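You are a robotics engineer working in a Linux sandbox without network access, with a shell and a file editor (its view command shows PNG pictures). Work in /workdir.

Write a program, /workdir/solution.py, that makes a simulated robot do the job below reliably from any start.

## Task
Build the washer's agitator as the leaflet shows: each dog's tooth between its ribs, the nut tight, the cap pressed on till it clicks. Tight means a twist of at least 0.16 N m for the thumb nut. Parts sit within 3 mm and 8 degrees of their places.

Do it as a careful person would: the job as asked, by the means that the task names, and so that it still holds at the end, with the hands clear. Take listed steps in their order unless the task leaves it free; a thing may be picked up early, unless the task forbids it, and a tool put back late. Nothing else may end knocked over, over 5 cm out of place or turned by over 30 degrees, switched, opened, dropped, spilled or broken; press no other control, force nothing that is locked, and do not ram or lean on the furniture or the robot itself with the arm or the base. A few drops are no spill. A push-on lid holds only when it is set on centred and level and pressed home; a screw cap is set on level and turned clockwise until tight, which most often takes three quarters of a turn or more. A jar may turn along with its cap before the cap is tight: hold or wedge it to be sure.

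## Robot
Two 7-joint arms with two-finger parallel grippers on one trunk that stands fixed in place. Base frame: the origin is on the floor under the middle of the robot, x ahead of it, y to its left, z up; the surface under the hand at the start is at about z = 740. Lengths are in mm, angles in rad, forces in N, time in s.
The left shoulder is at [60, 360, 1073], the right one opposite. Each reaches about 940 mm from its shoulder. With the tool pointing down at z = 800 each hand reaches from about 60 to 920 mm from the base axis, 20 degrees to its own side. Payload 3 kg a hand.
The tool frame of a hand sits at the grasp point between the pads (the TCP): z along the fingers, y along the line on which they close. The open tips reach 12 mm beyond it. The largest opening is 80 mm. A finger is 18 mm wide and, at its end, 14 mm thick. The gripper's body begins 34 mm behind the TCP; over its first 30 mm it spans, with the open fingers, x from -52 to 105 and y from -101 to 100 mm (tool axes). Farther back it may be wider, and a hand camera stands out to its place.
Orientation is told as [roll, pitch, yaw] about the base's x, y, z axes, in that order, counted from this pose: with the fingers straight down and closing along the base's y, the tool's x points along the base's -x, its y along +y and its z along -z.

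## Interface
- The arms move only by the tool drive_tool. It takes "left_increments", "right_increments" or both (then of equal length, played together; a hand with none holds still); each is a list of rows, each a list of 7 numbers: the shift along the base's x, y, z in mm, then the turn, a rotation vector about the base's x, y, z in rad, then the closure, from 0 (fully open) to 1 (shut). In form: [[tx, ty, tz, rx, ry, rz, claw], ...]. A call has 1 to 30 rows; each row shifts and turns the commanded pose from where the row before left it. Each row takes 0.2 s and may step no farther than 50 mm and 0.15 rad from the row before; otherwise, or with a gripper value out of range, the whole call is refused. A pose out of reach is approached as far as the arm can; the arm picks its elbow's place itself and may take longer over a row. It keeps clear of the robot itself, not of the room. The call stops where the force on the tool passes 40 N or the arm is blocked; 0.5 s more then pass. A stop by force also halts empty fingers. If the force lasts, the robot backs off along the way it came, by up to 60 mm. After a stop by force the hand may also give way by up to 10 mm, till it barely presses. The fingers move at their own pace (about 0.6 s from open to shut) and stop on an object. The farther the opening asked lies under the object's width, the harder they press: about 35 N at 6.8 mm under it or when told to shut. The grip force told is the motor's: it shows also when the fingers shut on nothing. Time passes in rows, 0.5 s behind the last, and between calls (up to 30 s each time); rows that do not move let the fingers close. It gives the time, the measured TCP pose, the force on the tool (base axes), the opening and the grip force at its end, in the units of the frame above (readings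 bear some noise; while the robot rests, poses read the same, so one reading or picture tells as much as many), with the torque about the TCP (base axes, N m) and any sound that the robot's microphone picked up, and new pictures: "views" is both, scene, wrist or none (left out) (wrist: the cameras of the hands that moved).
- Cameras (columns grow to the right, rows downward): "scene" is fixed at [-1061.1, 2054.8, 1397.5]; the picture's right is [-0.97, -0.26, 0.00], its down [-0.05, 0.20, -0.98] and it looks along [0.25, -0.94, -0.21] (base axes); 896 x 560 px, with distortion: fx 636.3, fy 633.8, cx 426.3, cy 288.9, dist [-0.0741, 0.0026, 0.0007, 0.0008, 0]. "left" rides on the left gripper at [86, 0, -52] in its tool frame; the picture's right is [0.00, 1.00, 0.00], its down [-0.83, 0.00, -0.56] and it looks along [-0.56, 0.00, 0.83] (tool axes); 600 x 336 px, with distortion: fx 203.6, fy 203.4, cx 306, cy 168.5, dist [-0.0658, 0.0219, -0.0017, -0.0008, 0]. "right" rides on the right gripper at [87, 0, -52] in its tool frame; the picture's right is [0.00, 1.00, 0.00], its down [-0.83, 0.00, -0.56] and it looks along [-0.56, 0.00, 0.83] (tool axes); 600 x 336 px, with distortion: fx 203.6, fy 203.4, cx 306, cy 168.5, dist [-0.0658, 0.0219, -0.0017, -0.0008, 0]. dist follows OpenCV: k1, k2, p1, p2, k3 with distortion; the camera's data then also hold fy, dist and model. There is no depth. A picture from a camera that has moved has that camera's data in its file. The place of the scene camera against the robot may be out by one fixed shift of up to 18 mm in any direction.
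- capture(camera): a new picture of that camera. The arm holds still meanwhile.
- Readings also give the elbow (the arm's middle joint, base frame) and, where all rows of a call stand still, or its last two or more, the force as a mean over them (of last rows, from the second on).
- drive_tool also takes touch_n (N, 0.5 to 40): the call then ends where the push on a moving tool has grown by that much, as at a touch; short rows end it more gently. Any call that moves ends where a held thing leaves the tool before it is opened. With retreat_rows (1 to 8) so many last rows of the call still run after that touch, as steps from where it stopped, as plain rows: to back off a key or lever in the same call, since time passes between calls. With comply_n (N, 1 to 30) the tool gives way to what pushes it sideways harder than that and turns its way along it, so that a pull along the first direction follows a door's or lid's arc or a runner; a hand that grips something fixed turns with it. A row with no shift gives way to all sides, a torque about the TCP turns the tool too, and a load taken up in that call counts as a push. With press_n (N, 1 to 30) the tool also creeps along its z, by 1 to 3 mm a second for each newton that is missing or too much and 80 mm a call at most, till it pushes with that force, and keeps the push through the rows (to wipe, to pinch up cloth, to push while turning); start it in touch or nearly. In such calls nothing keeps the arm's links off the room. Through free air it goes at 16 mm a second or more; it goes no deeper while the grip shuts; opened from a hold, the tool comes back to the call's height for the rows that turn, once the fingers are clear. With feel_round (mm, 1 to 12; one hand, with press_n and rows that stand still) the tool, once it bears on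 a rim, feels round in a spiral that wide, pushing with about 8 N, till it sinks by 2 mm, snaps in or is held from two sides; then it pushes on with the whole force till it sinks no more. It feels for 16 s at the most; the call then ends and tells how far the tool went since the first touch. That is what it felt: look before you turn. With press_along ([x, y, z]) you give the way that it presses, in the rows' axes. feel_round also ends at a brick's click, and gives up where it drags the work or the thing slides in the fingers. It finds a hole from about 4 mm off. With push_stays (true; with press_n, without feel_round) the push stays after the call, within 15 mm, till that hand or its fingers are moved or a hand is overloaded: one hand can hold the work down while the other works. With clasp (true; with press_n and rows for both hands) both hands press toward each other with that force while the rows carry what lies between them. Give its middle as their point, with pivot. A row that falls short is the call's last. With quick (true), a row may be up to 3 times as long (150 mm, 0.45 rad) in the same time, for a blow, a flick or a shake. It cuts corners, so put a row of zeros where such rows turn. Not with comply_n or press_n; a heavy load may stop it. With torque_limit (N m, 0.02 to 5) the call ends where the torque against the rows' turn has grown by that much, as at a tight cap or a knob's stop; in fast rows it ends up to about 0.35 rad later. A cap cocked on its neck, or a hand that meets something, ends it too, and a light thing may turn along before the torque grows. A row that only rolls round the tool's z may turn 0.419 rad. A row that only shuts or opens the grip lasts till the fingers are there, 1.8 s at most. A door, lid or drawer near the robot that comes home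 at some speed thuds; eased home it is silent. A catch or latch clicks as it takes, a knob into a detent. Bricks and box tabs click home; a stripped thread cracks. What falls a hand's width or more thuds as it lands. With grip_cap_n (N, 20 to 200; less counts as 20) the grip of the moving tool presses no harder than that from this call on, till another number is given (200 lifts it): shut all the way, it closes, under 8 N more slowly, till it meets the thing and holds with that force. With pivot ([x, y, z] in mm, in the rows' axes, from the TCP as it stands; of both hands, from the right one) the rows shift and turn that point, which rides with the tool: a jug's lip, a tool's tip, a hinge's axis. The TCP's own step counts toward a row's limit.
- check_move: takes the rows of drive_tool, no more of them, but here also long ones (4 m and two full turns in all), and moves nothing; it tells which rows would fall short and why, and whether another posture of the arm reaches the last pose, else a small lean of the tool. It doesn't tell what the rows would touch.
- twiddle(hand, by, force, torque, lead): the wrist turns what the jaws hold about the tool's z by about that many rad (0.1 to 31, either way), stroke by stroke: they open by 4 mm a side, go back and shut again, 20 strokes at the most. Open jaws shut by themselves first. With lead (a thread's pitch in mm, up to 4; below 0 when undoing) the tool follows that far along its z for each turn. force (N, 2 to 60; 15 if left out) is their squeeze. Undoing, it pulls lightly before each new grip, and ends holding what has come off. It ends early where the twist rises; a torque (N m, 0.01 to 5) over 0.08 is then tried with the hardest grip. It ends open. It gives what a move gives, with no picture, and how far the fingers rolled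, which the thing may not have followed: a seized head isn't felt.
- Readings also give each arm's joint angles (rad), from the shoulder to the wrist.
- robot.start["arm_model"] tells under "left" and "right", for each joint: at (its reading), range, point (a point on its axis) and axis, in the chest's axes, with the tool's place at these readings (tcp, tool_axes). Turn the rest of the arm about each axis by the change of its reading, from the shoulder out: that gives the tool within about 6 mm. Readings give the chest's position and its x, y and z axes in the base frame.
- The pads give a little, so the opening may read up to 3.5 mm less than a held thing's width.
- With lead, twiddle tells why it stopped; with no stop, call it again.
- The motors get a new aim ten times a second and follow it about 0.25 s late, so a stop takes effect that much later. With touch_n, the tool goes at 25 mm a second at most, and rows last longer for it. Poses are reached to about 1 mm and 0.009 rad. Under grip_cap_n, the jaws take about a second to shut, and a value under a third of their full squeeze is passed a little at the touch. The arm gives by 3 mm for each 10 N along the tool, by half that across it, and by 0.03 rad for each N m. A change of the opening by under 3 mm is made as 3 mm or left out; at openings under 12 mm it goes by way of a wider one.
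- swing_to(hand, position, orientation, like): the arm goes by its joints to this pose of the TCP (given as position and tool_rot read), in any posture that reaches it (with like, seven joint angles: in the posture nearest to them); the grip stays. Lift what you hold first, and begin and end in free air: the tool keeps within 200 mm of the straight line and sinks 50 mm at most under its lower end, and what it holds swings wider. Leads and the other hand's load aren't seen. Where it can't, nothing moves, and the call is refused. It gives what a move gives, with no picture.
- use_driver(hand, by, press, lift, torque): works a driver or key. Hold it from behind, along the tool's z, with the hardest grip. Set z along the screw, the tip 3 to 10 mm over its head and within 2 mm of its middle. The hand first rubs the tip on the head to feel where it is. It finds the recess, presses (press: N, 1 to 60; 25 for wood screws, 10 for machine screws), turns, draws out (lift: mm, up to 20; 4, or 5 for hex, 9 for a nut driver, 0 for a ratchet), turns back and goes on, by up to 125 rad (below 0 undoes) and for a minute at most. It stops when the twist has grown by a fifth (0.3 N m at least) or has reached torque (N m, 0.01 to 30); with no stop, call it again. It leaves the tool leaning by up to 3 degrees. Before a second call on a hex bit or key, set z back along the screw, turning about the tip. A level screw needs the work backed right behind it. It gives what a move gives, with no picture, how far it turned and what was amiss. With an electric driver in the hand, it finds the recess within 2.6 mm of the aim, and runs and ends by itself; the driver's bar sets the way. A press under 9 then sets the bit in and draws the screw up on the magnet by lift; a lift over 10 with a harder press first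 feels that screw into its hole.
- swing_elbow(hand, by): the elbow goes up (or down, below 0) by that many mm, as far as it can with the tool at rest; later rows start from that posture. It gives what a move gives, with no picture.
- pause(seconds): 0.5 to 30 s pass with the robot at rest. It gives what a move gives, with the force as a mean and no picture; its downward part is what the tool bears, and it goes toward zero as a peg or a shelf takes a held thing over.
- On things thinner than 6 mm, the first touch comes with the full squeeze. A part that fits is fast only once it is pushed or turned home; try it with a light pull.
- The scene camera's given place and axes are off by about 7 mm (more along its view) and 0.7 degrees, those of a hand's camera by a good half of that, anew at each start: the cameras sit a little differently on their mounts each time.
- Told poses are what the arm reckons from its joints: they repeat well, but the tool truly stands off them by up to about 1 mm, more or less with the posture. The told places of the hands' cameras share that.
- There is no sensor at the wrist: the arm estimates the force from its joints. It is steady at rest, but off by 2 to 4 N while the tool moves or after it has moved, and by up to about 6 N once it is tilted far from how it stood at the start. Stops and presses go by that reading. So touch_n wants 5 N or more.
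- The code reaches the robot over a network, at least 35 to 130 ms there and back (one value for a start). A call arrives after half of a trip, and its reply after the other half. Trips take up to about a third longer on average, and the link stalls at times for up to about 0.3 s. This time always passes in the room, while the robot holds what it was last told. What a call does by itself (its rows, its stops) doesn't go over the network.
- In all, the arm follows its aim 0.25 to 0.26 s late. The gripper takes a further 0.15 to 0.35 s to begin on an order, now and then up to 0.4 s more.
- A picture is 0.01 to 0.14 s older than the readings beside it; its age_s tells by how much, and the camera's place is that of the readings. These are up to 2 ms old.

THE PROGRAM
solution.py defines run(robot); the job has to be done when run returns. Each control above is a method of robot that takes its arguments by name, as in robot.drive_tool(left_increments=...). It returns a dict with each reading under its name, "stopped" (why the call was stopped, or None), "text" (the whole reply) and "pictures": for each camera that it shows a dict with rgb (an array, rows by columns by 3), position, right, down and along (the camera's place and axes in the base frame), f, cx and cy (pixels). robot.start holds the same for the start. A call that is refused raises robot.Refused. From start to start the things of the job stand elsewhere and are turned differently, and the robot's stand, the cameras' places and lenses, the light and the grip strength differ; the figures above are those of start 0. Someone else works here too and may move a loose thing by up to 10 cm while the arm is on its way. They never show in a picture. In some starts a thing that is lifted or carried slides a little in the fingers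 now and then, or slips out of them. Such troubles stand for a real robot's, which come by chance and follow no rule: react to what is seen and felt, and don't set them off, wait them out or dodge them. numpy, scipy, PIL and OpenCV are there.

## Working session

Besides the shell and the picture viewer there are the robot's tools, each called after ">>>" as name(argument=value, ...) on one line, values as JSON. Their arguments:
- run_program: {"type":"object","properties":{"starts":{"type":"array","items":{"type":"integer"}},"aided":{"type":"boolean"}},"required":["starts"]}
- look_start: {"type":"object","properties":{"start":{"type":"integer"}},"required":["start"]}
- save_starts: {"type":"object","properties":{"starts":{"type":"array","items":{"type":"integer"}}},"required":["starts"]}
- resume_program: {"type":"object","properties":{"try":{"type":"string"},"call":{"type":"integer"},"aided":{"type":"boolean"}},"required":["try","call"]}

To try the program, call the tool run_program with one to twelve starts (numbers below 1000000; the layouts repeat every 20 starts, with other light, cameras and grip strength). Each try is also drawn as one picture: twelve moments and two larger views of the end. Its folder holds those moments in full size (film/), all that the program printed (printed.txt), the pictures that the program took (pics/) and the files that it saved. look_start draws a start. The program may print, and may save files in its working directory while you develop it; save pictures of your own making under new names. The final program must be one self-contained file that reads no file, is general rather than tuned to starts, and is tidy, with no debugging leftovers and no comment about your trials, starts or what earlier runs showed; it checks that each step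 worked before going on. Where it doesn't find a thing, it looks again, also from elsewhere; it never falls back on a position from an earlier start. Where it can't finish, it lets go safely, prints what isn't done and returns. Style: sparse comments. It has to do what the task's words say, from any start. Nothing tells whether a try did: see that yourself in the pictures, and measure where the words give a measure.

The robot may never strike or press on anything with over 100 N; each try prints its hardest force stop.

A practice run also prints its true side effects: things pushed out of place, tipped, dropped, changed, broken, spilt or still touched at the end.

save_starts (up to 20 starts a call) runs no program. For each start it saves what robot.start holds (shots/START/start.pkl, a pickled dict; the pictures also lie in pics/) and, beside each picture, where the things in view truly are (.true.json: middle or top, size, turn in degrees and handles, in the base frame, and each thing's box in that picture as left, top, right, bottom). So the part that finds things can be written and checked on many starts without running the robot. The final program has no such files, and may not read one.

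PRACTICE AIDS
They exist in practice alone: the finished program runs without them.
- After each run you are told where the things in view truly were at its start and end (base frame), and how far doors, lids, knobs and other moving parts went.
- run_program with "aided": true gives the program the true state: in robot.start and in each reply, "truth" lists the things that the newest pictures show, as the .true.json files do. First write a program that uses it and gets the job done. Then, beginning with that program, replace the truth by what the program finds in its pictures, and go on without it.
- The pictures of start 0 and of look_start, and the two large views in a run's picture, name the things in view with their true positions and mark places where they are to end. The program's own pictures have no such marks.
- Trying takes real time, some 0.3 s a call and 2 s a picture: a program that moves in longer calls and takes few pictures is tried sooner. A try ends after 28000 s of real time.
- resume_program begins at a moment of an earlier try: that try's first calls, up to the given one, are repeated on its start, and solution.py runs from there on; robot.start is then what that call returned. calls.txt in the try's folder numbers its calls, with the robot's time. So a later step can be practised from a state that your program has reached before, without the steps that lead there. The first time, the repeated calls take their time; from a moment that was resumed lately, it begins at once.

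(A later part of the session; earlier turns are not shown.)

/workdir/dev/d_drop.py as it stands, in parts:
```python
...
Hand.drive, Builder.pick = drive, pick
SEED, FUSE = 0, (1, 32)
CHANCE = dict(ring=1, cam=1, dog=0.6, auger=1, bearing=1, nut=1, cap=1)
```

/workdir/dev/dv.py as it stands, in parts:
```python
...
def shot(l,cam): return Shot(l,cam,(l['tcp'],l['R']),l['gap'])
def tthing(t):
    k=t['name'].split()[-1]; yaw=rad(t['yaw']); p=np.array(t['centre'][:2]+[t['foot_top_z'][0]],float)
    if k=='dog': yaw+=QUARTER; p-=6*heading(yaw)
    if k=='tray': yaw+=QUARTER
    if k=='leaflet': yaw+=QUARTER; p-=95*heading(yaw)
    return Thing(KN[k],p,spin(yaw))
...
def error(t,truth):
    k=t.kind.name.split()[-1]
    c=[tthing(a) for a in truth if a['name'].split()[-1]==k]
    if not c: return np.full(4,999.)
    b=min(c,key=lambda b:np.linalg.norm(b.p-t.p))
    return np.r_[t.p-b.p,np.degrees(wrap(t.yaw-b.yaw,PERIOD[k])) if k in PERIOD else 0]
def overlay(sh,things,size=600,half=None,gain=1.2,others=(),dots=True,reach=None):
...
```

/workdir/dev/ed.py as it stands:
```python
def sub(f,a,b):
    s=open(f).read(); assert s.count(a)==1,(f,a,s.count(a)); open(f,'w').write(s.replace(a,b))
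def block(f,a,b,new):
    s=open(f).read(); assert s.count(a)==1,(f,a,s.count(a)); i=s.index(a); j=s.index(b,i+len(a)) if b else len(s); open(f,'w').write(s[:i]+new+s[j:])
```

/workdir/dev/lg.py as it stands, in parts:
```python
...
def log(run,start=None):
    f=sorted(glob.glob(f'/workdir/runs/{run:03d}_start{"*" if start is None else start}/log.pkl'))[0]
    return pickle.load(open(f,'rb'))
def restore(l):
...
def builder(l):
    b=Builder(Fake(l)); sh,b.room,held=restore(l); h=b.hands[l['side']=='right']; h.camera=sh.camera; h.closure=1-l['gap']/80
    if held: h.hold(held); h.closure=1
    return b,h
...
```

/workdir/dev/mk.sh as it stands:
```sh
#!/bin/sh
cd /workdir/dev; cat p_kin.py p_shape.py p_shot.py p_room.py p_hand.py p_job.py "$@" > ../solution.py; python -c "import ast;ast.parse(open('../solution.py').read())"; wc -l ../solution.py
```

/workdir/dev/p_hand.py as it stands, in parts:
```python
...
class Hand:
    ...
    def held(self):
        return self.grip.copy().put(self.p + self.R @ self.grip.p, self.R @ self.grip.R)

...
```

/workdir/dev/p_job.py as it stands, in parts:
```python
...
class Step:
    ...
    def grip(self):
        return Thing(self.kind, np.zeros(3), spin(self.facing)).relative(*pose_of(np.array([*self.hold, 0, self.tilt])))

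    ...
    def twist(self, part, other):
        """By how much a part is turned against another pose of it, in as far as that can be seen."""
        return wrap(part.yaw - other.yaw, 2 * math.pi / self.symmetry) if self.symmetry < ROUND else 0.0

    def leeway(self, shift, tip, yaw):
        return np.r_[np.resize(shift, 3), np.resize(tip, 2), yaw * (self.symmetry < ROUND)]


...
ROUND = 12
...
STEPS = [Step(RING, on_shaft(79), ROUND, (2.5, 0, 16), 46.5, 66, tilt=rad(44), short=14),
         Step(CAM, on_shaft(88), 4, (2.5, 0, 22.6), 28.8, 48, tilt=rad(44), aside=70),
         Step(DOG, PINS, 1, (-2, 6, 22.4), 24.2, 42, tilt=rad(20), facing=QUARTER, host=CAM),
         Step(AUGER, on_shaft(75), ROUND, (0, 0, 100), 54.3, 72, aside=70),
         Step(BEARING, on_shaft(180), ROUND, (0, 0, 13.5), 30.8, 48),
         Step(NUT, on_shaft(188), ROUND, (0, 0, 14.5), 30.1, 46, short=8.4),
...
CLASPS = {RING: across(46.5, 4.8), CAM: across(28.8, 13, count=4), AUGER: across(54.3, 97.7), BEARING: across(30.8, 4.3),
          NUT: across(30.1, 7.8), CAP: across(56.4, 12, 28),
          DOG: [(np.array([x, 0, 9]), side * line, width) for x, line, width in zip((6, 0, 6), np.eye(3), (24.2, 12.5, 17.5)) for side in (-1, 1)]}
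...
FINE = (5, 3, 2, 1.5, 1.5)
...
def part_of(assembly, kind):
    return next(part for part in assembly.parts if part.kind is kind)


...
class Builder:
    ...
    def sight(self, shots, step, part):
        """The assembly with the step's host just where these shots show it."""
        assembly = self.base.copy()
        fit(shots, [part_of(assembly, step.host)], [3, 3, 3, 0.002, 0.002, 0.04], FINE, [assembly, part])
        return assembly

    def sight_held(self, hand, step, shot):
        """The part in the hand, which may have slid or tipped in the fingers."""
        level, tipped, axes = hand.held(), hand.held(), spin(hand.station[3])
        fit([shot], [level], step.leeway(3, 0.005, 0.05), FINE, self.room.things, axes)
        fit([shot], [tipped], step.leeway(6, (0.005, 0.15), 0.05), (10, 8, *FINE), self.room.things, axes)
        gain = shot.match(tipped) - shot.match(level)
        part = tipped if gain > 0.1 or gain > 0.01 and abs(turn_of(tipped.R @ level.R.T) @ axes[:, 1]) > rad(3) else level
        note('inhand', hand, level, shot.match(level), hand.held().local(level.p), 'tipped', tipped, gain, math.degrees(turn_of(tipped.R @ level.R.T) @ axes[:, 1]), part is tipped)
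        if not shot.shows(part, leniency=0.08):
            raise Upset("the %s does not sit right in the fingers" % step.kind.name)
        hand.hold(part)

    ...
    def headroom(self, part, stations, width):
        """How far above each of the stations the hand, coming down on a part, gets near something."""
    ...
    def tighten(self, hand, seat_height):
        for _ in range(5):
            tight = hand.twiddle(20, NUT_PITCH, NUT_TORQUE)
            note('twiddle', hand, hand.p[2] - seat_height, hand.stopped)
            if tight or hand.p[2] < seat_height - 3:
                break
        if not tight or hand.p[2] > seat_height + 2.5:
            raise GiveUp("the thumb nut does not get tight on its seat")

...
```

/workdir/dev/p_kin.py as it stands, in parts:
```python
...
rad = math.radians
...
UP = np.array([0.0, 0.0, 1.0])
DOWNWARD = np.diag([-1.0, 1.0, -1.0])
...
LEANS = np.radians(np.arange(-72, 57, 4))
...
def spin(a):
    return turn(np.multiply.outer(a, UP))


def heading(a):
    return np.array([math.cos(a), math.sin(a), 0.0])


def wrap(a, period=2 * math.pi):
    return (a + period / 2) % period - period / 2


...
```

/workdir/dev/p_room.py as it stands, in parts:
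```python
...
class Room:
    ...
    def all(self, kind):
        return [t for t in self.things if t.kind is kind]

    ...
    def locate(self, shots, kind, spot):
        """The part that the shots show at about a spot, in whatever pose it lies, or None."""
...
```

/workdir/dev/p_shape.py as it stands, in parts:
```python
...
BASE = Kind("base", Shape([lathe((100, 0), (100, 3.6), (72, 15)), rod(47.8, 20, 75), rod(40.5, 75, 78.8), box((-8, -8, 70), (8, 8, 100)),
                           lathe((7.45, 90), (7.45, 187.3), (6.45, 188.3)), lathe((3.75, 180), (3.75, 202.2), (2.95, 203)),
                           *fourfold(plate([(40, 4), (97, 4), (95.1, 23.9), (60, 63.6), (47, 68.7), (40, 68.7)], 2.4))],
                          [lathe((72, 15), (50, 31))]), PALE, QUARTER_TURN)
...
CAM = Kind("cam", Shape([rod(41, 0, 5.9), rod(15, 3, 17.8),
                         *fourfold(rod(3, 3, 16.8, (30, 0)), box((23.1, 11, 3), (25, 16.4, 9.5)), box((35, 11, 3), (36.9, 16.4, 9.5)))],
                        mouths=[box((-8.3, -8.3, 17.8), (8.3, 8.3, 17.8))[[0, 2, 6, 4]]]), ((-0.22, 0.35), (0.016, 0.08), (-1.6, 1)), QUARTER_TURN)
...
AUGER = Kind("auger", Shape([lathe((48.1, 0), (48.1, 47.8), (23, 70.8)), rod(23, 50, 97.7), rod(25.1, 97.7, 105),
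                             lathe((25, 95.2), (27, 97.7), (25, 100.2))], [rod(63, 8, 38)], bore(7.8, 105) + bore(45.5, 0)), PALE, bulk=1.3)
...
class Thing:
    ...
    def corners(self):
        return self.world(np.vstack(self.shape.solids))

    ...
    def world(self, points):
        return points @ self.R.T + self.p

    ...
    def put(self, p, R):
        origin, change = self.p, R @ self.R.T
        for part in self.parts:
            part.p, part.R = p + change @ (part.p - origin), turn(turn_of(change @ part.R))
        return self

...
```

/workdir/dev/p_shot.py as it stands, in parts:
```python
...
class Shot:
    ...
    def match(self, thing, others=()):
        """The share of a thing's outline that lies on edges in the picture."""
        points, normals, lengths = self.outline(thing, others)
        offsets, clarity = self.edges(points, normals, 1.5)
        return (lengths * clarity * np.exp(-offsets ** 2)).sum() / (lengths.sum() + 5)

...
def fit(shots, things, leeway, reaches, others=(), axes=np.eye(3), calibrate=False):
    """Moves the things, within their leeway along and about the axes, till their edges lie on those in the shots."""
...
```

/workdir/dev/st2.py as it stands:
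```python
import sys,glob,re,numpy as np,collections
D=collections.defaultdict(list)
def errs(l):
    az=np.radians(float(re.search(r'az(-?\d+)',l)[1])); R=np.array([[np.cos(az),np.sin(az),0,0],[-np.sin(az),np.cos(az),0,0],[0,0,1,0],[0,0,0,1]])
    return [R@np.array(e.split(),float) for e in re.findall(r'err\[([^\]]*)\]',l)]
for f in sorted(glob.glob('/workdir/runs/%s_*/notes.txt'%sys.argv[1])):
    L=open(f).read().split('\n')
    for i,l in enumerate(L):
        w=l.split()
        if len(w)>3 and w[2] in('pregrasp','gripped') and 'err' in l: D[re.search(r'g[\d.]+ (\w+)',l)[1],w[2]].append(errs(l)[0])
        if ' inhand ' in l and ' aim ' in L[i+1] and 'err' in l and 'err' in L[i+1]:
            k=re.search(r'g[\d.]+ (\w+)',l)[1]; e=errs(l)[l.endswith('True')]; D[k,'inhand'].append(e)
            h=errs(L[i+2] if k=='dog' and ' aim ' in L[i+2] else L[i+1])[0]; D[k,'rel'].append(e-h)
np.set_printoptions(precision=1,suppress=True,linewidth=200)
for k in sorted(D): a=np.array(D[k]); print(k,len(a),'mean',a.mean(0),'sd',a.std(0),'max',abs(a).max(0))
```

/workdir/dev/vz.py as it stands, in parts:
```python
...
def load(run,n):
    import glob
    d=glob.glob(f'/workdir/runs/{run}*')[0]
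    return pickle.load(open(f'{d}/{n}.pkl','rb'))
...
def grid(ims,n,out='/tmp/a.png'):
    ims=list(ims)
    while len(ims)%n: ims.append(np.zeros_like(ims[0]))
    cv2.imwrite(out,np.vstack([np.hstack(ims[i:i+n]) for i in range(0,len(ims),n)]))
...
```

```bash
cd /workdir/dev; export OMP_NUM_THREADS=1 OPENBLAS_NUM_THREADS=1; cat > t33.py <<'E'
from lg import *
rows=[]
for f in sorted(glob.glob('/workdir/runs/0%s_start*/log.pkl'%sys.argv[1])):
    L=pickle.load(open(f,'rb'))
    for i,l in enumerate(L):
        if l['grip'] and l['grip'][0]=='dog' and 860<l['tcp'][2]<880:
            b,h=builder(l); sh=restore(l)[0]; az=h.station[3]; A=spin(az)
            T=min((tthing(t) for t in l['truth'] if t['name'].endswith('dog')),key=lambda t:np.linalg.norm(t.p-h.held().p))
            raw=min((t for t in l['truth'] if t['name'].endswith('dog')),key=lambda t:np.linalg.norm(tthing(t).p-h.held().p))
            cam=part_of(b.sight([sh],STEPS[2],h.held()),CAM); ec=error(cam,l['truth'])[:3]
            e0=h.held().p-T.p; m0=sh.match(h.held(),b.room.things)
            try: b.sight_held(h,STEPS[2],sh); ok=1
            except Upset: ok=0
            e1=h.held().p-T.p
            rows.append([*((e0-ec)@A),*((e1-ec)@A),m0,sh.match(h.held(),b.room.things),ok,raw['tilt']])
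a=np.array(rows); print(len(a),'\nmean',a.mean(0),'\nsd',a.std(0),'\nmax',abs(a).max(0),'\nmin',a.min(0))
E
(timeout 500 python t33.py 29 > /tmp/o1 &); timeout 500 python t33.py 30; cat /tmp/o1; python st2.py 030
```

```text
40 
mean [-0.041  0.082  0.251 -0.048  0.082  0.242  0.568  0.579  0.025  0.8  ] 
sd [0.681 0.416 0.813 0.667 0.416 0.825 0.143 0.143 0.156 1.418] 
max [1.754 1.168 2.096 1.754 1.168 2.096 0.771 0.784 1.    7.   ] 
min [-1.302 -0.705 -2.096 -1.302 -0.701 -2.096  0.194  0.194  0.     0.   ]
32 
mean [-0.316 -0.087  0.551 -0.25  -0.076  0.605  0.529  0.555  0.062  0.312] 
sd [0.695 0.534 0.774 0.728 0.509 0.746 0.143 0.135 0.242 0.726] 
max [1.627 1.15  1.743 1.627 1.113 1.743 0.805 0.805 1.    3.   ] 
min [-1.485 -1.113 -1.743 -1.485 -1.113 -1.743  0.247  0.249  0.     0.   ]
('auger', 'inhand') 10 mean [-0.1  0.2  1.5  0. ] sd [0.4 0.7 0.4 0. ] max [0.9 1.3 2.3 0. ]
('auger', 'pregrasp') 10 mean [-0.2  0.6  0.   0. ] sd [0.3 0.6 0.  0. ] max [0.8 1.8 0.  0. ]
('auger', 'rel') 10 mean [ 0.4 -0.1  1.7  0.2] sd [0.5 0.6 0.4 0.3] max [1.2 1.3 2.3 0.7]
('bearing', 'inhand') 9 mean [-0.1  0.6  0.8  0. ] sd [0.5 0.5 0.4 0. ] max [0.8 1.3 1.2 0. ]
('bearing', 'pregrasp') 10 mean [-0.   0.3  0.   0. ] sd [0.4 0.4 0.  0. ] max [0.7 1.1 0.  0. ]
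('bearing', 'rel') 9 mean [-0.   0.3  0.2  0.2] sd [0.5 0.5 0.3 0.3] max [1.  1.  0.6 0.7]
('cam', 'inhand') 10 mean [0.  0.5 1.4 0.1] sd [0.6 0.4 0.6 0.3] max [1.4 1.3 2.2 0.5]
('cam', 'pregrasp') 10 mean [0.2 0.4 0.  0. ] sd [0.4 0.6 0.  0.2] max [0.7 1.8 0.  0.4]
('cam', 'rel') 10 mean [0.1 0.4 1.9 0.2] sd [0.4 0.7 0.5 0.5] max [0.7 2.2 2.8 1. ]
('cap', 'inhand') 10 mean [0.3 0.2 1.1 0. ] sd [0.9 0.3 0.4 0. ] max [1.9 0.8 1.8 0. ]
('cap', 'pregrasp') 10 mean [-0.2  0.2  0.   0. ] sd [0.6 0.4 0.  0. ] max [1.4 0.9 0.  0. ]
('cap', 'rel') 10 mean [ 0.8 -0.1  0.6  0.1] sd [0.8 0.5 0.5 0.3] max [2.3 0.8 1.6 0.8]
('dog', 'inhand') 29 mean [-0.5  0.2  1.5 -0. ] sd [0.8 0.7 0.7 0.4] max [2.1 1.5 2.6 0.7]
('dog', 'pregrasp') 40 mean [ 0.  -0.1  0.   0.6] sd [0.6 0.6 0.  0.7] max [1.5 1.5 0.  2. ]
('dog', 'rel') 29 mean [-0.2  0.1  0.4 -0. ] sd [0.6 0.5 0.6 0.5] max [1.8 1.  1.7 1.1]
('nut', 'inhand') 9 mean [-0.8  0.4  1.3  0. ] sd [0.4 0.4 0.3 0. ] max [1.3 1.1 1.8 0. ]
('nut', 'pregrasp') 10 mean [-0.3  0.3  0.   0. ] sd [0.7 0.4 0.  0. ] max [1.  0.8 0.  0. ]
('nut', 'rel') 9 mean [-0.8  0.1  0.8  0. ] sd [0.4 0.4 0.3 0.3] max [1.2 0.9 1.5 0.5]
('ring', 'inhand') 8 mean [0.6 0.6 0.6 0. ] sd [0.4 0.6 0.4 0. ] max [1.4 1.4 1.2 0. ]
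('ring', 'pregrasp') 10 mean [0.  0.4 0.  0. ] sd [0.6 0.7 0.  0. ] max [1.3 1.4 0.  0. ]
('ring', 'rel') 8 mean [-0.1  0.   0.7  0.1] sd [0.3 0.4 0.4 0.3] max [0.5 0.6 1.5 0.6]
```

```bash
cd /workdir/dev; python - <<'E'
from ed import *
sub('p_job.py','seat_height + 2.5:','seat_height + 4:')
block('d_drop.py','SEED, FUSE',None,'SEED, FUSE = 1, (4, 22)\nCHANCE = dict(auger=1, cap=1)\n')
E
./mk.sh d_wrap.py d_drop.py
```

```text
1505 ../solution.py
```

>>> run_program(starts=[1,2,3,5,13,19], aided=true)

```text
start 1: the program ran to its end; ended at 1033 s after 490 calls; force stops 0; side effects: none; picture: runs/031_start1/film.png
truly, at the start (base frame, mm): agitator base middle [524.0, -48.0, 841.0], turned 71.0 degrees; thrust ring middle [605.0, 204.0, 748.0], turned -81.0 degrees; ratchet cam middle [579.0, 306.0, 753.0], turned -81.0 degrees; ratchet dog middle [419.0, 267.0, 753.0], turned -71.0 degrees; ratchet dog middle [431.0, 190.0, 753.0], turned -96.0 degrees; ratchet dog middle [489.0, 276.0, 753.0], turned -89.0 degrees; ratchet dog middle [499.0, 204.0, 753.0], turned -61.0 degrees; spiral auger middle [576.0, -386.0, 796.0], turned -90.0 degrees; bronze bearing middle [441.0, -310.0, 748.0], turned -90.0 degrees; thumb nut middle [416.0, -377.0, 751.0], turned -90.0 degrees; agitator cap middle [445.0, -453.0, 767.0], turned -90.0 degrees; blue auger tray middle [516.0, -385.0, 746.0], turned -90.0 degrees; blue ratchet tray middle [512.0, 250.0, 746.0], turned -81.0 degrees; agitator leaflet middle [819.0, -43.0, 873.0], turned -96.0 degrees
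truly, at the end (base frame, mm): agitator base middle [524.0, -49.0, 841.0], turned 71.0 degrees; spiral auger middle [524.0, -49.0, 868.0], turned 60.0 degrees; bronze bearing middle [525.0, -49.0, 924.0], turned -79.0 degrees; agitator cap middle [524.0, -49.0, 935.0], turned -64.0 degrees
cpu 199

start 2: the program ran to its end; ended at 928 s after 454 calls; force stops 0; side effects: none; picture: runs/031_start2/film.png
truly, at the start (base frame, mm): agitator base middle [517.0, 76.0, 841.0], turned 72.0 degrees; thrust ring middle [579.0, 362.0, 748.0], turned -93.0 degrees; ratchet cam middle [574.0, 467.0, 753.0], turned -93.0 degrees; ratchet dog middle [410.0, 462.0, 753.0], turned -83.0 degrees; ratchet dog middle [405.0, 384.0, 753.0], turned -108.0 degrees; ratchet dog middle [480.0, 456.0, 753.0], turned -101.0 degrees; ratchet dog middle [475.0, 384.0, 753.0], turned -73.0 degrees; spiral auger middle [575.0, -230.0, 796.0], turned -84.0 degrees; bronze bearing middle [432.0, -171.0, 748.0], turned -84.0 degrees; thumb nut middle [415.0, -240.0, 751.0], turned -84.0 degrees; agitator cap middle [453.0, -312.0, 767.0], turned -84.0 degrees; blue ratchet tray middle [497.0, 426.0, 746.0], turned -93.0 degrees; blue auger tray middle [515.0, -237.0, 746.0], turned -84.0 degrees; agitator leaflet middle [831.0, 142.0, 873.0], turned -81.0 degrees
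truly, at the end (base frame, mm): agitator base middle [517.0, 76.0, 841.0], turned 72.0 degrees; spiral auger middle [517.0, 76.0, 868.0], turned -74.0 degrees; bronze bearing middle [517.0, 76.0, 924.0], turned -71.0 degrees; thumb nut middle [517.0, 76.0, 936.0], turned -56.0 degrees; agitator cap middle [517.0, 76.0, 935.0], turned -58.0 degrees
#21 cam does not go on; cpu 118

start 3: the program ran to its end; ended at 1108 s after 537 calls; force stops 0; side effects: none; picture: runs/031_start3/film.png
truly, at the start (base frame, mm): agitator base middle [601.0, 6.0, 841.0], turned -152.0 degrees; thrust ring middle [660.0, 232.0, 748.0], turned -91.0 degrees; ratchet cam middle [652.0, 337.0, 753.0], turned -91.0 degrees; ratchet dog middle [487.0, 325.0, 753.0], turned -81.0 degrees; ratchet dog middle [486.0, 247.0, 753.0], turned -106.0 degrees; ratchet dog middle [557.0, 322.0, 753.0], turned -99.0 degrees; ratchet dog middle [556.0, 250.0, 753.0], turned -71.0 degrees; spiral auger middle [619.0, -290.0, 796.0], turned -82.0 degrees; bronze bearing middle [475.0, -235.0, 748.0], turned -82.0 degrees; thumb nut middle [460.0, -305.0, 751.0], turned -82.0 degrees; agitator cap middle [500.0, -376.0, 767.0], turned -82.0 degrees; blue ratchet tray middle [576.0, 293.0, 746.0], turned -91.0 degrees; blue auger tray middle [560.0, -298.0, 746.0], turned -82.0 degrees
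truly, at the end (base frame, mm): agitator base middle [601.0, 6.0, 841.0], turned -153.0 degrees; spiral auger middle [601.0, 6.0, 868.0], turned -146.0 degrees; agitator cap middle [601.0, 6.0, 935.0], turned -166.0 degrees
cpu 165

start 5: the program ran to its end; ended at 1004 s after 487 calls; force stops 0; side effects: none; picture: runs/031_start5/film.png
truly, at the start (base frame, mm): agitator base middle [494.0, -22.0, 841.0], turned -19.0 degrees; thrust ring middle [603.0, 256.0, 748.0], turned -81.0 degrees; ratchet cam middle [577.0, 359.0, 753.0], turned -81.0 degrees; ratchet dog middle [417.0, 319.0, 753.0], turned -71.0 degrees; ratchet dog middle [429.0, 243.0, 753.0], turned -96.0 degrees; ratchet dog middle [486.0, 328.0, 753.0], turned -89.0 degrees; ratchet dog middle [497.0, 257.0, 753.0], turned -61.0 degrees; spiral auger middle [580.0, -310.0, 796.0], turned -90.0 degrees; bronze bearing middle [445.0, -234.0, 748.0], turned -90.0 degrees; thumb nut middle [420.0, -301.0, 751.0], turned -90.0 degrees; agitator cap middle [449.0, -377.0, 767.0], turned -90.0 degrees; blue auger tray middle [520.0, -309.0, 746.0], turned -90.0 degrees; blue ratchet tray middle [510.0, 303.0, 746.0], turned -81.0 degrees; agitator leaflet middle [824.0, -56.0, 873.0], turned -91.0 degrees
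truly, at the end (base frame, mm): agitator base middle [494.0, -22.0, 841.0], turned -19.0 degrees; ratchet cam middle [494.0, -22.0, 837.0], turned -108.0 degrees; ratchet dog middle [470.0, -41.0, 843.0], turned -153.0 degrees; ratchet dog middle [517.0, -3.0, 843.0], turned 28.0 degrees; ratchet dog middle [513.0, -45.0, 843.0], turned -62.0 degrees; ratchet dog middle [474.0, 2.0, 843.0], turned 118.0 degrees; spiral auger middle [494.0, -22.0, 868.0], turned -79.0 degrees; bronze bearing middle [494.0, -22.0, 924.0], turned -77.0 degrees; agitator cap middle [494.0, -22.0, 935.0], turned 152.0 degrees
#31 dog is not where it was; cpu 159

start 13: the program ran to its end; ended at 957 s after 467 calls; force stops 0; side effects: none; picture: runs/031_start13/film.png
truly, at the start (base frame, mm): agitator base middle [449.0, -56.0, 841.0], turned 110.0 degrees; thrust ring middle [519.0, 180.0, 748.0], turned -95.0 degrees; ratchet cam middle [519.0, 286.0, 753.0], turned -95.0 degrees; ratchet dog middle [354.0, 287.0, 753.0], turned -85.0 degrees; ratchet dog middle [347.0, 210.0, 753.0], turned -110.0 degrees; ratchet dog middle [423.0, 279.0, 753.0], turned -103.0 degrees; ratchet dog middle [416.0, 207.0, 753.0], turned -75.0 degrees; spiral auger middle [522.0, -368.0, 796.0], turned -96.0 degrees; thumb nut middle [363.0, -343.0, 751.0], turned -96.0 degrees; agitator cap middle [385.0, -422.0, 767.0], turned -96.0 degrees; blue auger tray middle [462.0, -362.0, 746.0], turned -96.0 degrees; agitator leaflet middle [793.0, -86.0, 873.0], turned -95.0 degrees; blue ratchet tray middle [440.0, 248.0, 746.0], turned -95.0 degrees
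truly, at the end (base frame, mm): agitator base middle [449.0, -56.0, 841.0], turned 110.0 degrees; ratchet cam middle [449.0, -56.0, 837.0], turned -163.0 degrees; ratchet dog middle [440.0, -85.0, 843.0], turned -118.0 degrees; ratchet dog middle [420.0, -47.0, 843.0], turned 154.0 degrees; ratchet dog middle [478.0, -65.0, 843.0], turned -27.0 degrees; ratchet dog middle [458.0, -27.0, 843.0], turned 62.0 degrees; spiral auger middle [449.0, -56.0, 868.0], turned -89.0 degrees; bronze bearing middle [449.0, -56.0, 924.0], turned -107.0 degrees; thumb nut middle [449.0, -56.0, 936.0], turned -107.0 degrees; agitator cap middle [449.0, -56.0, 935.0], turned -126.0 degrees
cpu 178

start 19: the program ran to its end; ended at 1216 s after 625 calls; force stops 0; side effects: none; picture: runs/031_start19/film.png
truly, at the start (base frame, mm): agitator base middle [449.0, -34.0, 841.0], turned -172.0 degrees; thrust ring middle [582.0, 244.0, 748.0], turned -100.0 degrees; ratchet cam middle [590.0, 349.0, 753.0], turned -100.0 degrees; ratchet dog middle [425.0, 363.0, 753.0], turned -90.0 degrees; ratchet dog middle [412.0, 287.0, 753.0], turned -115.0 degrees; ratchet dog middle [494.0, 350.0, 753.0], turned -108.0 degrees; ratchet dog middle [482.0, 279.0, 753.0], turned -80.0 degrees; spiral auger middle [568.0, -335.0, 796.0], turned -95.0 degrees; thumb nut middle [409.0, -313.0, 751.0], turned -95.0 degrees; agitator cap middle [433.0, -392.0, 767.0], turned -95.0 degrees; agitator leaflet middle [844.0, -32.0, 873.0], turned -94.0 degrees; blue auger tray middle [508.0, -330.0, 746.0], turned -95.0 degrees; blue ratchet tray middle [508.0, 318.0, 746.0], turned -100.0 degrees
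truly, at the end (base frame, mm): agitator base middle [449.0, -34.0, 841.0], turned -172.0 degrees; ratchet cam middle [449.0, -34.0, 837.0], turned -173.0 degrees; ratchet dog middle [435.0, -61.0, 843.0], turned -128.0 degrees; ratchet dog middle [463.0, -7.0, 843.0], turned 52.0 degrees; ratchet dog middle [476.0, -48.0, 843.0], turned -39.0 degrees; ratchet dog middle [422.0, -20.0, 843.0], turned 143.0 degrees; spiral auger middle [704.0, 54.0, 784.0], turned -66.0 degrees; bronze bearing middle [440.0, -249.0, 748.0], turned -95.0 degrees; thumb nut middle [409.0, -313.0, 751.0], turned -95.0 degrees; agitator cap middle [433.0, -392.0, 767.0], turned -95.0 degrees
#15 thrust ring has been moved; #68 e is no room for the fingers at the auger; #76 e is no room for the fingers at the auger; #84 e is no room for the fingers at the auger; #92 e is no room for the fingers at the auger; #100 e is no room for the fingers at the auger; #108 e is no room for the fingers at the auger; #116 e is no room for the fingers at the auger; #124 e is no room for the fingers at the auger; #132 e is no room for the fingers at the auger; #140 e is no room for the fingers at the auger; #148 e is no room for the fingers at the auger; Stopped, as there is no room for the fingers at the auger. Not done: auger, bearing, thumb nut, cap.
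cpu 270
```

```bash
cd /workdir/runs; for s in 1 2 3 5 13 19; do echo == $s; awk '/DROP/{p=1} p' 031_start$s/notes.txt | grep -v " aim \| inhand \| twiddle\|TEXT\|swing\| push\|UPSET\|click" | sed 's/hunt \(\[[^]]*\]\).*/hunt \1/' | cut -c1-150 | head -24; done; grep -B8 -A3 "does not go on" 031_start2/notes.txt | cut -c1-220
```

```text
== 1
348 #50 DROP auger [522.8, -48.6, 1061.7]
374 #55 check auger TILT114 mid[ 146.5 -112.1   81.1] base err[ 0.3 -0.1  0.3  0.2] [ 0.1 -0.4 -2.7] 0.00 0.30 0.20 [False, False, False, False] False
392 #58 hunt [523.9 -48.4 740. ]
419 #62 examine [370.2  56.5 795.7] auger TILT114 mid[ 0.  -0.8  0.8] [-0.7 -0.6 -0.4]
419 #62 grasps 3
438 #62 rescue [409.2  80.5 767.1] [29. 40.] 54.30 0.13 0.13
444 #62 down l[409.1  80.6 767.8] az29 g66.2 0.67
464 #63 put_down l[458.3 259.2 836.3] az-209 g53.6 -72.00 0.04 0.40
487 #66 hunt [461.5 259.  740. ]
511 #70 examine [463.  260.5 756.9] auger err[ 0.1 -1.   0.6  0. ] [ 0. -0.  1.]
536 #72 pregrasp l[457.9 258.3 865.8] az-88 g71.6 auger err[ 0.1 -0.5  0.   0. ]
561 #75 check auger err[-0.6 -0.5  1.   0. ] base err[-0.2 -1.4  0.8  0.1] [-0.1 -0.4  0.2] 0.00 0.17 0.69 [True, True] True
581 #77 pregrasp r[ 440.9 -310.3  779.1] az90 g47.9 bearing err[-0.3 -0.3  0.   0. ]
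599 #80 check bearing err[ 0.1  0.9 -0.1  0. ] base err[ 0.2 -0.1  0.6  0.3] [ 0.5 -0.5 -0.7] 0.00 1.73 0.84 [True, True] True
608 #82 pregrasp r[ 416.2 -377.1  780.7] az150 g46.1 nut err[0.1 0.1 0.  0. ]
792 #86 pregrasp r[ 445.  -452.9  797.9] az390 g75.6 cap err[-0.1  0.2  0.   0. ]
803 #87 DROP cap [524.5, -48.3, 964.3]
858 #93 hunt [523.4 -48.6 740. ]
897 #97 examine [527.1 -50.7 968.6] cap err[0.3 0.4 1.  0. ] [ 0. -0.  1.]
897 #97 grasps 60
928 #97 rescue [524.  -48.4 942. ] [-179.1    0. ] 56.40 0.01 0.00
934 #97 down r[523.8 -48.4 939.8] az541 g68.4 -2.22
946 #98 put_down r[ 499.4 -379.4  771.8] az540 g55.4 0.00 0.01 0.24
968 #101 hunt [ 500.  -379.7  740. ]
== 2
483 #61 DROP auger [550.1, -104.3, 1062.8]
521 #65 hunt [ 550.7 -104.4  740. ]
543 #69 examine [ 578.  -232.2  769.9] auger err[1.1 0.6 1.2 0. ] [0. 0. 1.]
566 #71 pregrasp r[ 577.5 -228.   865.7] az183 g72.5 auger err[0.6 0.1 0.  0. ]
594 #74 check auger err[ 0.5 -0.2  1.6  0. ] base err[0.3 0.5 1.7 0.8] [-0.4 -0.4 -0.2] 0.00 0.07 0.59 [True, True] True
606 #76 pregrasp r[ 432.4 -170.8  779.6] az120 g48.2 bearing err[0.2 0.5 0.  0. ]
629 #79 check bearing err[-0.2  0.   0.5  0. ] base err[0.4 0.8 1.3 0.3] [ 0.4  0.4 -0.8] 0.00 1.10 0.83 [True, True] True
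640 #81 pregrasp r[ 414.1 -239.8  779.4] az150 g45.8 nut err[-0.6  0.3  0.   0. ]
826 #85 pregrasp r[ 454.1 -311.2  798.3] az420 g75.6 cap err[1.3 0.5 0.  0. ]
829 #85 DROP cap [511.2, 37.7, 993.7]
858 #89 hunt [510.1  36.7 740. ]
883 #93 examine [490.6 -87.7 767.3] cap err[ 0.1 -0.   1.2  0. ] [ 0. -0.  1.]
900 #95 pregrasp r[486.4 -84.2 793.2] az453 g75.8 cap err[-0.6  0.8  0.   0. ]
== 3
347 #49 DROP auger [611.0, -85.0, 1060.7]
383 #54 check auger TILT8 mid[-18.4 193.   63.1] base err[-0.4  0.9  0.3 -0.3] [-0.7  0.5 -2.7] 0.00 0.94 0.22 [False, False, False, False] False
404 #57 hunt [610.9 -85.1 740. ]
425 #61 examine [ 612.4 -187.1  769.9] auger TILT8 mid[0.8 0.6 0.6] [-0.   0.1  1. ]
425 #61 grasps 60
448 #61 rescue [ 620.5 -191.5  847.4] [96.8 -8. ] 54.30 0.00 0.00
456 #61 down r[ 620.3 -191.9  845.5] az97 g66.7 -1.94
469 #62 put_down r[ 600.5 -280.7  840.9] az90 g54.3 0.00 0.01 0.20
489 #65 hunt [ 600.5 -280.4  740. ]
510 #69 examine [ 602.  -278.9  769.9] auger err[0.  0.7 0.6 0. ] [0. 0. 1.]
536 #71 pregrasp r[ 601.4 -281.   865.7] az148 g72.2 auger err[-0.1 -0.1  0.   0. ]
564 #74 check auger err[ 0.1 -0.2  1.   0. ] base err[-0.   0.4  0.5 -0.7] [ 0.4 -0.2  0.5] 0.00 0.30 0.69 [True, True] True
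580 #76 pregrasp r[ 474.6 -234.8  779. ] az90 g47.8 bearing err[-0.3  0.6  0.   0. ]
602 #79 check bearing err[ 0.4 -0.1  0.5  0. ] base err[ 0.4  0.4  0.5 -0.4] [ 0.2  0.3 -0. ] 0.00 0.95 0.75 [True, True] True
616 #81 pregrasp r[ 460.  -304.1  780.2] az-30 g46.5 nut err[-0.1  1.   0.   0. ]
807 #85 pregrasp r[ 499.7 -375.1  797.8] az90 g75.7 cap err[-0.3  0.6  0.   0. ]
811 #85 DROP cap [579.6, -77.7, 993.1]
850 #89 hunt [579.8 -76.7 740. ]
880 #93 examine [385.5 165.8 778.9] cap TILT180 mid[-0.5  0.9 -0.8] [-0.  0. -1.]
880 #93 grasps 60
911 #93 rescue [384.5 168.9 773.2] [10.8 56. ] 56.40 1.09 1.09
917 #93 down l[384.6 169.4 770.9] az11 g68.3 -2.29
935 #94 put_down l[569.1 306.2 772.2] az-150 g55.7 -36.00 1.55 -1.24
957 #97 hunt [580.4 312.6 740. ]
== 5
433 #60 DROP auger [494.0, -21.1, 1046.9]
490 #67 check auger err[ 0.5 -0.3  1.3  0. ] base err[ 0.9  0.   0.9 -0.1] [-0.4  0.1  0.4] 0.00 0.34 0.78 [True, True, True, True] True
503 #69 pregrasp r[ 445.1 -233.9  779.8] az120 g48.1 bearing err[ 0.4 -0.   0.   0. ]
524 #72 check bearing err[ 0.6 -0.2  0.7  0. ] base err[ 1.  -0.2  1.   0.1] [ 0.1 -0.6 -0.3] 0.00 1.64 0.85 [True, True] True
538 #74 pregrasp r[ 420.6 -301.2  780.7] az150 g46.2 nut err[0.3 0.  0.  0. ]
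725 #78 pregrasp r[ 449.8 -377.6  798.7] az390 g75.6 cap err[ 1.  -0.4  0.   0. ]
728 #78 DROP cap [492.1, -21.4, 995.2]
751 #82 hunt [492.1 -20.9 740. ]
773 #86 examine [ 408.4 -151.1  784.8] cap TILT180 mid[0.9 0.1 0.1] [ 0.  0. -1.]
773 #86 grasps 60
811 #86 rescue [ 409.8 -153.9  774.1] [-70.6  56. ] 56.40 1.09 1.08
817 #86 down r[ 410.  -153.2  772.4] az290 g68.6 -1.71
836 #87 put_down r[ 508.9 -324.1  772.8] az510 g56.4 -36.00 1.55 0.21
859 #90 hunt [ 520.3 -330.3  740. ]
880 #94 examine [ 500.8 -326.6  773.1] cap TILT90 mid[ 0.5 -0.6  0.6] [ 0.9 -0.5 -0. ]
880 #94 grasps 22
899 #94 rescue [ 494.2 -320.1  773.6] [-29.9 -24. ] 56.40 0.04 0.01
906 #94 down r[ 494.5 -319.7  771.7] az330 g68.3 -1.93
921 #95 put_down r[ 500.1 -298.7  776.4] az331 g55.6 56.00 0.20 -0.12
940 #98 hunt [ 504.7 -302.   740. ]
963 #102 examine [ 496.8 -298.3  773.1] cap err[ 0.5 -1.1  1.7  0. ] [-0. -0.  1.]
980 #104 pregrasp r[ 494.3 -296.   797.8] az539 g75.6 cap err[-0.  -0.9  0.   0. ]
== 13
324 #49 DROP auger [474.2, -70.7, 1061.9]
351 #54 check auger TILT7 mid[-72.9 218.9  63.4] base err[ 0.1  0.4  0.2 -0.7] [ 0.  -0.4 -2.4] 0.00 0.18 0.24 [False, False, False, False] False
369 #57 hunt [475.1 -70.9 740. ]
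389 #61 examine [ 528.3 -276.2  756.9] auger TILT7 mid[ 0.3  0.7 -0.3] [0.  0.1 1. ]
389 #61 grasps 60
414 #61 rescue [ 521.7 -279.3  846.6] [82.9 -8. ] 54.30 0.01 0.01
421 #61 down r[ 522.  -279.2  844.4] az83 g66.2 -2.25
434 #62 put_down r[ 500.6 -359.   841.9] az90 g54.0 0.00 0.02 0.60
454 #65 hunt [ 500.  -361.5  740. ]
474 #69 examine [ 501.5 -360.1  756.9] auger err[-0.2  0.8  0.6  0. ] [0. 0. 1.]
495 #71 pregrasp r[ 500.5 -360.   866. ] az180 g72.0 auger err[0.3 0.3 0.  0. ]
522 #74 check auger err[-0.1  0.1  0.7  0. ] base err[ 0.4 -0.2  0.4 -0.5] [ 0.4 -0.2  0.3] 0.00 0.28 0.66 [True, True] True
533 #76 pregrasp r[ 395.4 -278.8  779.7] az90 g48.2 bearing err[-0.5  0.2  0.   0. ]
550 #79 check bearing err[-0.3  0.1  0.7  0. ] base err[ 0.2  0.3  0.5 -0.7] [ 0.  -0.3  0.2] 0.00 0.27 0.82 [True, True] True
564 #81 pregrasp r[ 364.8 -343.4  780.3] az150 g45.7 nut err[ 1.3 -0.   0.   0. ]
749 #85 pregrasp r[ 384.5 -420.8  797.8] az360 g76.0 cap err[-0.2  0.9  0.   0. ]
753 #85 DROP cap [448.9, -55.5, 993.8]
792 #90 hunt [449.4 -55.9 740. ]
821 #94 examine [447.3 -58.  968.6] cap err[-0.2  0.5  1.1  0. ] [-0. -0.  1.]
821 #94 grasps 60
853 #94 rescue [449.  -55.5 942.1] [-172.8    0. ] 56.40 0.00 0.00
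859 #94 down r[449.  -55.2 940.1] az547 g68.2 -2.02
872 #95 put_down r[ 440.  -359.6  770.9] az540 g56.5 0.00 0.01 0.46
894 #98 hunt [ 439.9 -359.7  740. ]
== 19
367 #52 DROP auger [517.8, -21.0, 1062.3]
394 #57 check auger TILT114 mid[-254.9  -87.4   82.3] base err[-0.2  0.6  0.7 -0.4] [ 0.3  0.1 -1.9] 0.00 0.16 0.23 [False, False, False, False] False
411 #60 hunt [517.2 -21.3 740. ]
468 #68 examine [699.6  57.7 795.7] auger TILT114 mid[ 0.9  0.2 -0.2] [-0.7 -0.6 -0.4]
468 #68 grasps 0
511 #72 hunt [661.1  34.3 740. ]
535 #76 examine [688.4  48.7 769.9] auger TILT114 mid[ 0.5 -0.1 -0.6] [-0.9 -0.3 -0.4]
535 #76 grasps 0
579 #80 hunt [660.8  34.  740. ]
611 #84 examine [688.2  48.4 782.8] auger TILT114 mid[ 0.7  0.4 -0.4] [-0.8 -0.4 -0.4]
611 #84 grasps 0
660 #88 hunt [661.   34.6 740. ]
684 #92 examine [701.3  61.9 795.7] auger TILT114 mid[ 0.9 -0.1 -0.1] [-0.8 -0.4 -0.4]
684 #92 grasps 0
728 #96 hunt [661.1  34.1 740. ]
752 #100 examine [688.4  48.5 769.9] auger TILT114 mid[ 0.5 -0.1 -0.5] [-0.8 -0.5 -0.4]
752 #100 grasps 0
796 #104 hunt [660.9  34.  740. ]
830 #108 examine [688.2  48.4 782.8] auger TILT114 mid[ 0.9  0.2 -0.4] [-0.8 -0.4 -0.4]
830 #108 grasps 0
880 #112 hunt [661.1  34.5 740. ]
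904 #116 examine [701.3  61.8 795.7] auger TILT114 mid[ 0.9  0.  -0.4] [-0.7 -0.5 -0.4]
904 #116 grasps 0
948 #120 hunt [661.1  34.2 740. ]
150 #20 pregrasp l[575.2 464.3 788.7] az-94 g47.8 cam err[ 1.5 -0.   0.  -0.2]
158 #21 inhand l[494.4   6.7 984.5] az-108 g28.6 cam TILT1 mid[1.1 0.1 1.5] 0.65 [ 0.2  0.8 -0.8] tipped cam TILT1 mid[1.2 0.2 1.6] 0.02 -0.33 False
158 #21 aim l[494.4   6.7 984.5] az-108 g28.6 base err[ 0.7  0.7 -0.3  0.5] [-0.9  1. ] -0.57
168 #21 push l[516.   73.2 865.1] az-108 g28.6 11.79
170 #21 push l[516.   73.2 865.1] az-108 g28.6 11.79
172 #21 push l[515.9  73.1 864.6] az-108 g28.6 11.29
177 #21 TEXT ['the left tool went since the first touch: [0.5, -0.6, 0.4]', 'stopped in row 8 (left hand): it sank and bears again, or is held from two sides; the commanded pose is now the measured one']
177 #21 push l[516.6  72.7 865.3] az-109 g28.6 11.99
177 #21 UPSET the cam does not go on
194 #23 put_down l[562.2 422.3 770.1] az60 g28.6 44.00 0.02 1.87
214 #26 hunt [560.5 420.1 740. ] tray[498. 426.] tray[ 516. -239.] base[516.  75.] cap[ 453. -313.] nut[ 415. -240.] bear[ 432. -171.] dog[404. 462.] dog[399. 387.] dog[474. 458.] dog[470. 383.] leaf[737. 128.] auge[ 575
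240 #30 examine [561.8 421.4 744. ] cam err[ 0.6  0.5  0.7 -0.2] [0. 0. 1.]
```

```bash
cd /workdir/dev; export OMP_NUM_THREADS=1 OPENBLAS_NUM_THREADS=1; cat > t34.py <<'E'
from lg import *
L=log(31,2)
for i in (19,20,21,22):
    l=L[i]; sh,room,held=restore(l); t=[t for t in l['truth'] if t['name'].endswith('cam')]; b=[t for t in l['truth'] if t['name'].endswith('base')]
    print(i,l['tcp'].round(1),Rotation.from_matrix(l['R']@DOWNWARD).as_euler('xyz',degrees=True).round(1),[(a['centre'],a['yaw'],a['tilt']) for a in t+b],held and (held.p.round(1),round(math.degrees(held.yaw),1)),round(math.degrees(room.all(BASE)[0].yaw),1))
b,h=builder(L[21]); sh=restore(L[21])[0]; b.sight_held(h,STEPS[1],sh); print(h.held().p,math.degrees(h.held().yaw),h.grip.p)
grid([overlay(sh,[h.held()],600,others=b.room.things),overlay(sh,[h.held()],600,dots=False)],2)
E
python t34.py; sed -n '/#21 UPSET/,/dog/p' ../runs/031_start2/notes.txt | cut -c1-200 | tail -9
```

```text
19 [574.3 466.7 898.4] [  0.   43.9 -93.2] [([574.0, 467.0, 753.0], -93.0, 0), ([517.0, 76.0, 841.0], 72.0, 0)] None 72.1
20 [575.2 464.3 801.5] [  0.2  43.9 -94.1] [([574.0, 467.0, 753.0], -93.0, 0), ([517.0, 76.0, 841.0], 72.0, 0)] None 72.1
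21 [494.4   6.7 984.5] [   0.2   43.7 -108.3] [([495.0, 9.0, 968.0], -99.0, 1), ([517.0, 76.0, 841.0], 72.0, 0)] (array([495.4,   9.5, 961.5]), -108.2) 72.1
22 [ 560.7   76.8 1097.9] [-1.6 33.9 -0.1] [([560.0, 76.0, 1082.0], 10.0, 10), ([517.0, 76.0, 841.0], 72.0, 0)] (array([ 562.1,   77.1, 1073.9]), 2.2) 72.5
[496.085   8.982 960.649] -107.25590113980505 [-14.535   0.808  19.105]
177 #21 UPSET the cam does not go on
194 #23 put_down l[562.2 422.3 770.1] az60 g28.6 44.00 0.02 1.87
214 #26 hunt [560.5 420.1 740. ] tray[498. 426.] tray[ 516. -239.] base[516.  75.] cap[ 453. -313.] nut[ 415. -240.] bear[ 432. -171.] dog[404. 462.] dog[399. 387.] dog[474. 458.] dog[470. 383.] leaf[
```

View /tmp/a.png

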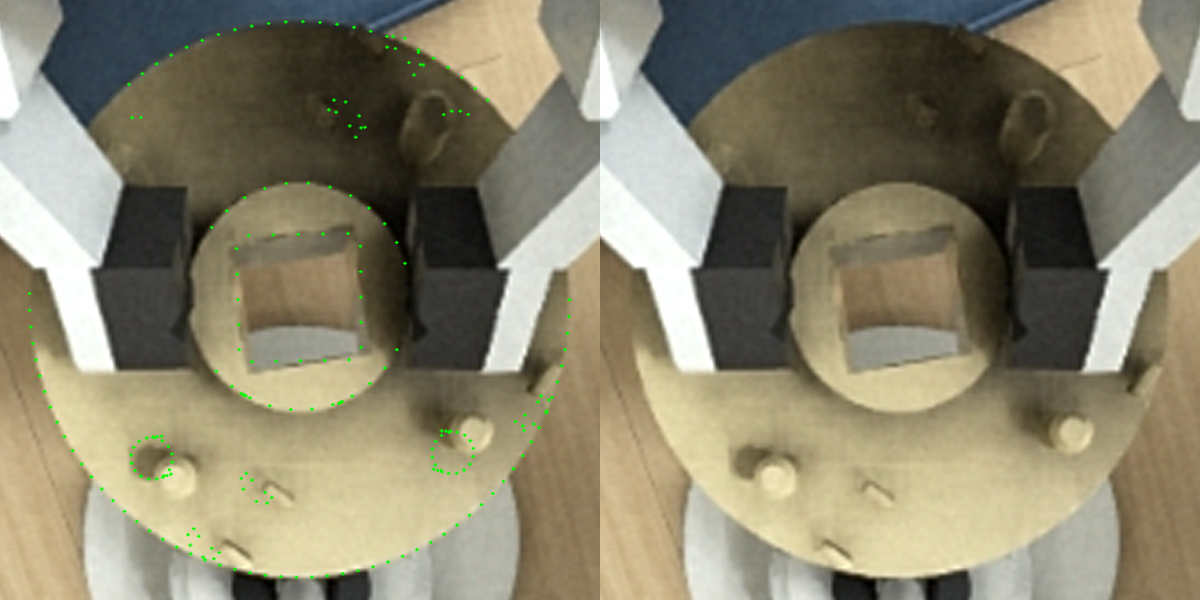

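```bash
cd /workdir/dev; export OMP_NUM_THREADS=1 OPENBLAS_NUM_THREADS=1; python - <<'E'
from ed import *
block('p_job.py','''        """The part in the hand, which may have slid or tipped''','''        gain = shot.match(tipped)''','''        """The part in the hand, which may have slid, turned or tipped in the fingers."""
        axes = spin(hand.station[3])

        def fitted(yaw, leeway, reaches):
            part = hand.held()
            fit([shot], [part.put(part.p, spin(yaw) @ part.R)], leeway, reaches, self.room.things, axes)
            return part

        yaws = (0, -0.13, 0.13, -0.26, 0.26) if step.symmetry < ROUND else (0,)
        level = max((fitted(yaw, step.leeway(3, 0.005, 0.05), FINE) for yaw in yaws), key=shot.match)
        tipped = fitted(step.twist(level, hand.held()), step.leeway(6, (0.005, 0.15), 0.05), (10, 8, *FINE))
''')
E
cat > t35.py <<'E'
from lg import *
import collections
D=collections.defaultdict(list)
for f in sorted(glob.glob('/workdir/runs/0%s_start*/log.pkl'%sys.argv[1])):
    L=pickle.load(open(f,'rb'))
    for i,l in enumerate(L):
        if l['grip'] and l['grip'][0] in('dog','cam') and 975<l['tcp'][2]<995:
            b,h=builder(l); sh=restore(l)[0]; step=[s for s in STEPS if s.kind is h.grip.kind][0]; y0=h.held().yaw
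            try: b.sight_held(h,step,sh)
            except Upset: print('upset',f,i); continue
            e=error(h.held(),l['truth']); D[step.kind.name].append(e)
            if abs(e[3])>2 or abs(wrap(h.held().yaw-y0))>rad(4): print(f.split('/')[-2],i,step.kind.name,e.round(1),'turned %.1f'%math.degrees(wrap(h.held().yaw-y0)),sh.match(h.held()).round(2))
for k in D: a=np.array(D[k]); print(k,len(a),a.mean(0),a.std(0),abs(a).max(0))
E
(timeout 550 python t35.py '2[59]' > /tmp/o1 &); timeout 550 python t35.py '3[01]'; sleep 3; cat /tmp/o1
cat > t36.py <<'E'
from lg import *
L=log(31,19); near=[restore(l)[0] for l in L[73:77]]; b,h=builder(L[76]); p=b.room.locate(near,AUGER,np.array([688,48,770.])); print(p.p,p.R[:,2],p.world(UP*97.7),p.corners[:,2].min())
pickle.dump((p.p,p.R),open('/tmp/aug.pkl','wb'))
R=p.R@spin(math.atan2(p.R[2,1],p.R[2,0]))
for point,line,width in CLASPS[AUGER]:
    line=R@line
    if abs(line[2])>.2: continue
    az=math.atan2(-line[0],line[1]); T=LEANS[LEANS>rad(-30)][1::2]
    for shift in(0,-6,6):
        st=np.array([[*p.world(point)+shift*heading(az),az,t] for t in T]); print(round(math.degrees(az)),shift,b.headroom(p,st,width))
print(np.degrees(T))
E
python t36.py
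```

```text
030_start34 44 dog [-1.4  0.4 -1.3  0.3] turned -7.9 0.7
030_start42 21 cam [ 0.1  0.5  1.5 -0.2] turned 4.9 0.83
031_start2 21 cam [ 1.1  0.   2.7 -0.1] turned 9.1 0.79
cam 17 [-0.081  0.134  1.663  0.038] [0.74  0.614 0.733 0.268] [2.005 1.572 3.601 0.506]
dog 64 [-0.088  0.134  1.352 -0.179] [0.869 0.819 0.907 0.549] [1.956 1.984 3.071 1.566]
029_start35 21 cam [-0.3 -0.3  2.  -0.3] turned 6.1 0.8
cam 17 [ 0.175 -0.228  1.814  0.061] [0.51  0.466 0.564 0.395] [1.165 1.545 2.832 0.609]
dog 60 [ 0.195 -0.1    2.056 -0.352] [0.797 0.788 0.721 0.554] [2.308 2.168 3.671 1.518]
[660.846  33.979 804.652] [ 0.832  0.378 -0.405] [742.162  70.917 765.046] 731.7181135405203
-156 0 [51.5 51.5 51.5 51.5 51.5 51.5 51.5 51.5 51.5 51.5 51.5]
-156 -6 [51.5 51.5 51.5 51.5 51.5 51.5 51.5 51.5 51.5 51.5 51.5]
-156 6 [51.5 51.5 51.5 51.5 51.5 51.5 51.5 51.5 51.5 51.5 51.5]
24 0 [51.5 36.5 28.5 36.5 36.5 51.5 51.5 51.5 51.5 51.5 51.5]
24 -6 [51.5 51.5 51.5 28.5 36.5 51.5 51.5 51.5 51.5 51.5 51.5]
24 6 [36.5 36.5 36.5 36.5 51.5 51.5 51.5 51.5 51.5 51.5 51.5]
[-24. -16.  -8.   0.   8.  16.  24.  32.  40.  48.  56.]
```

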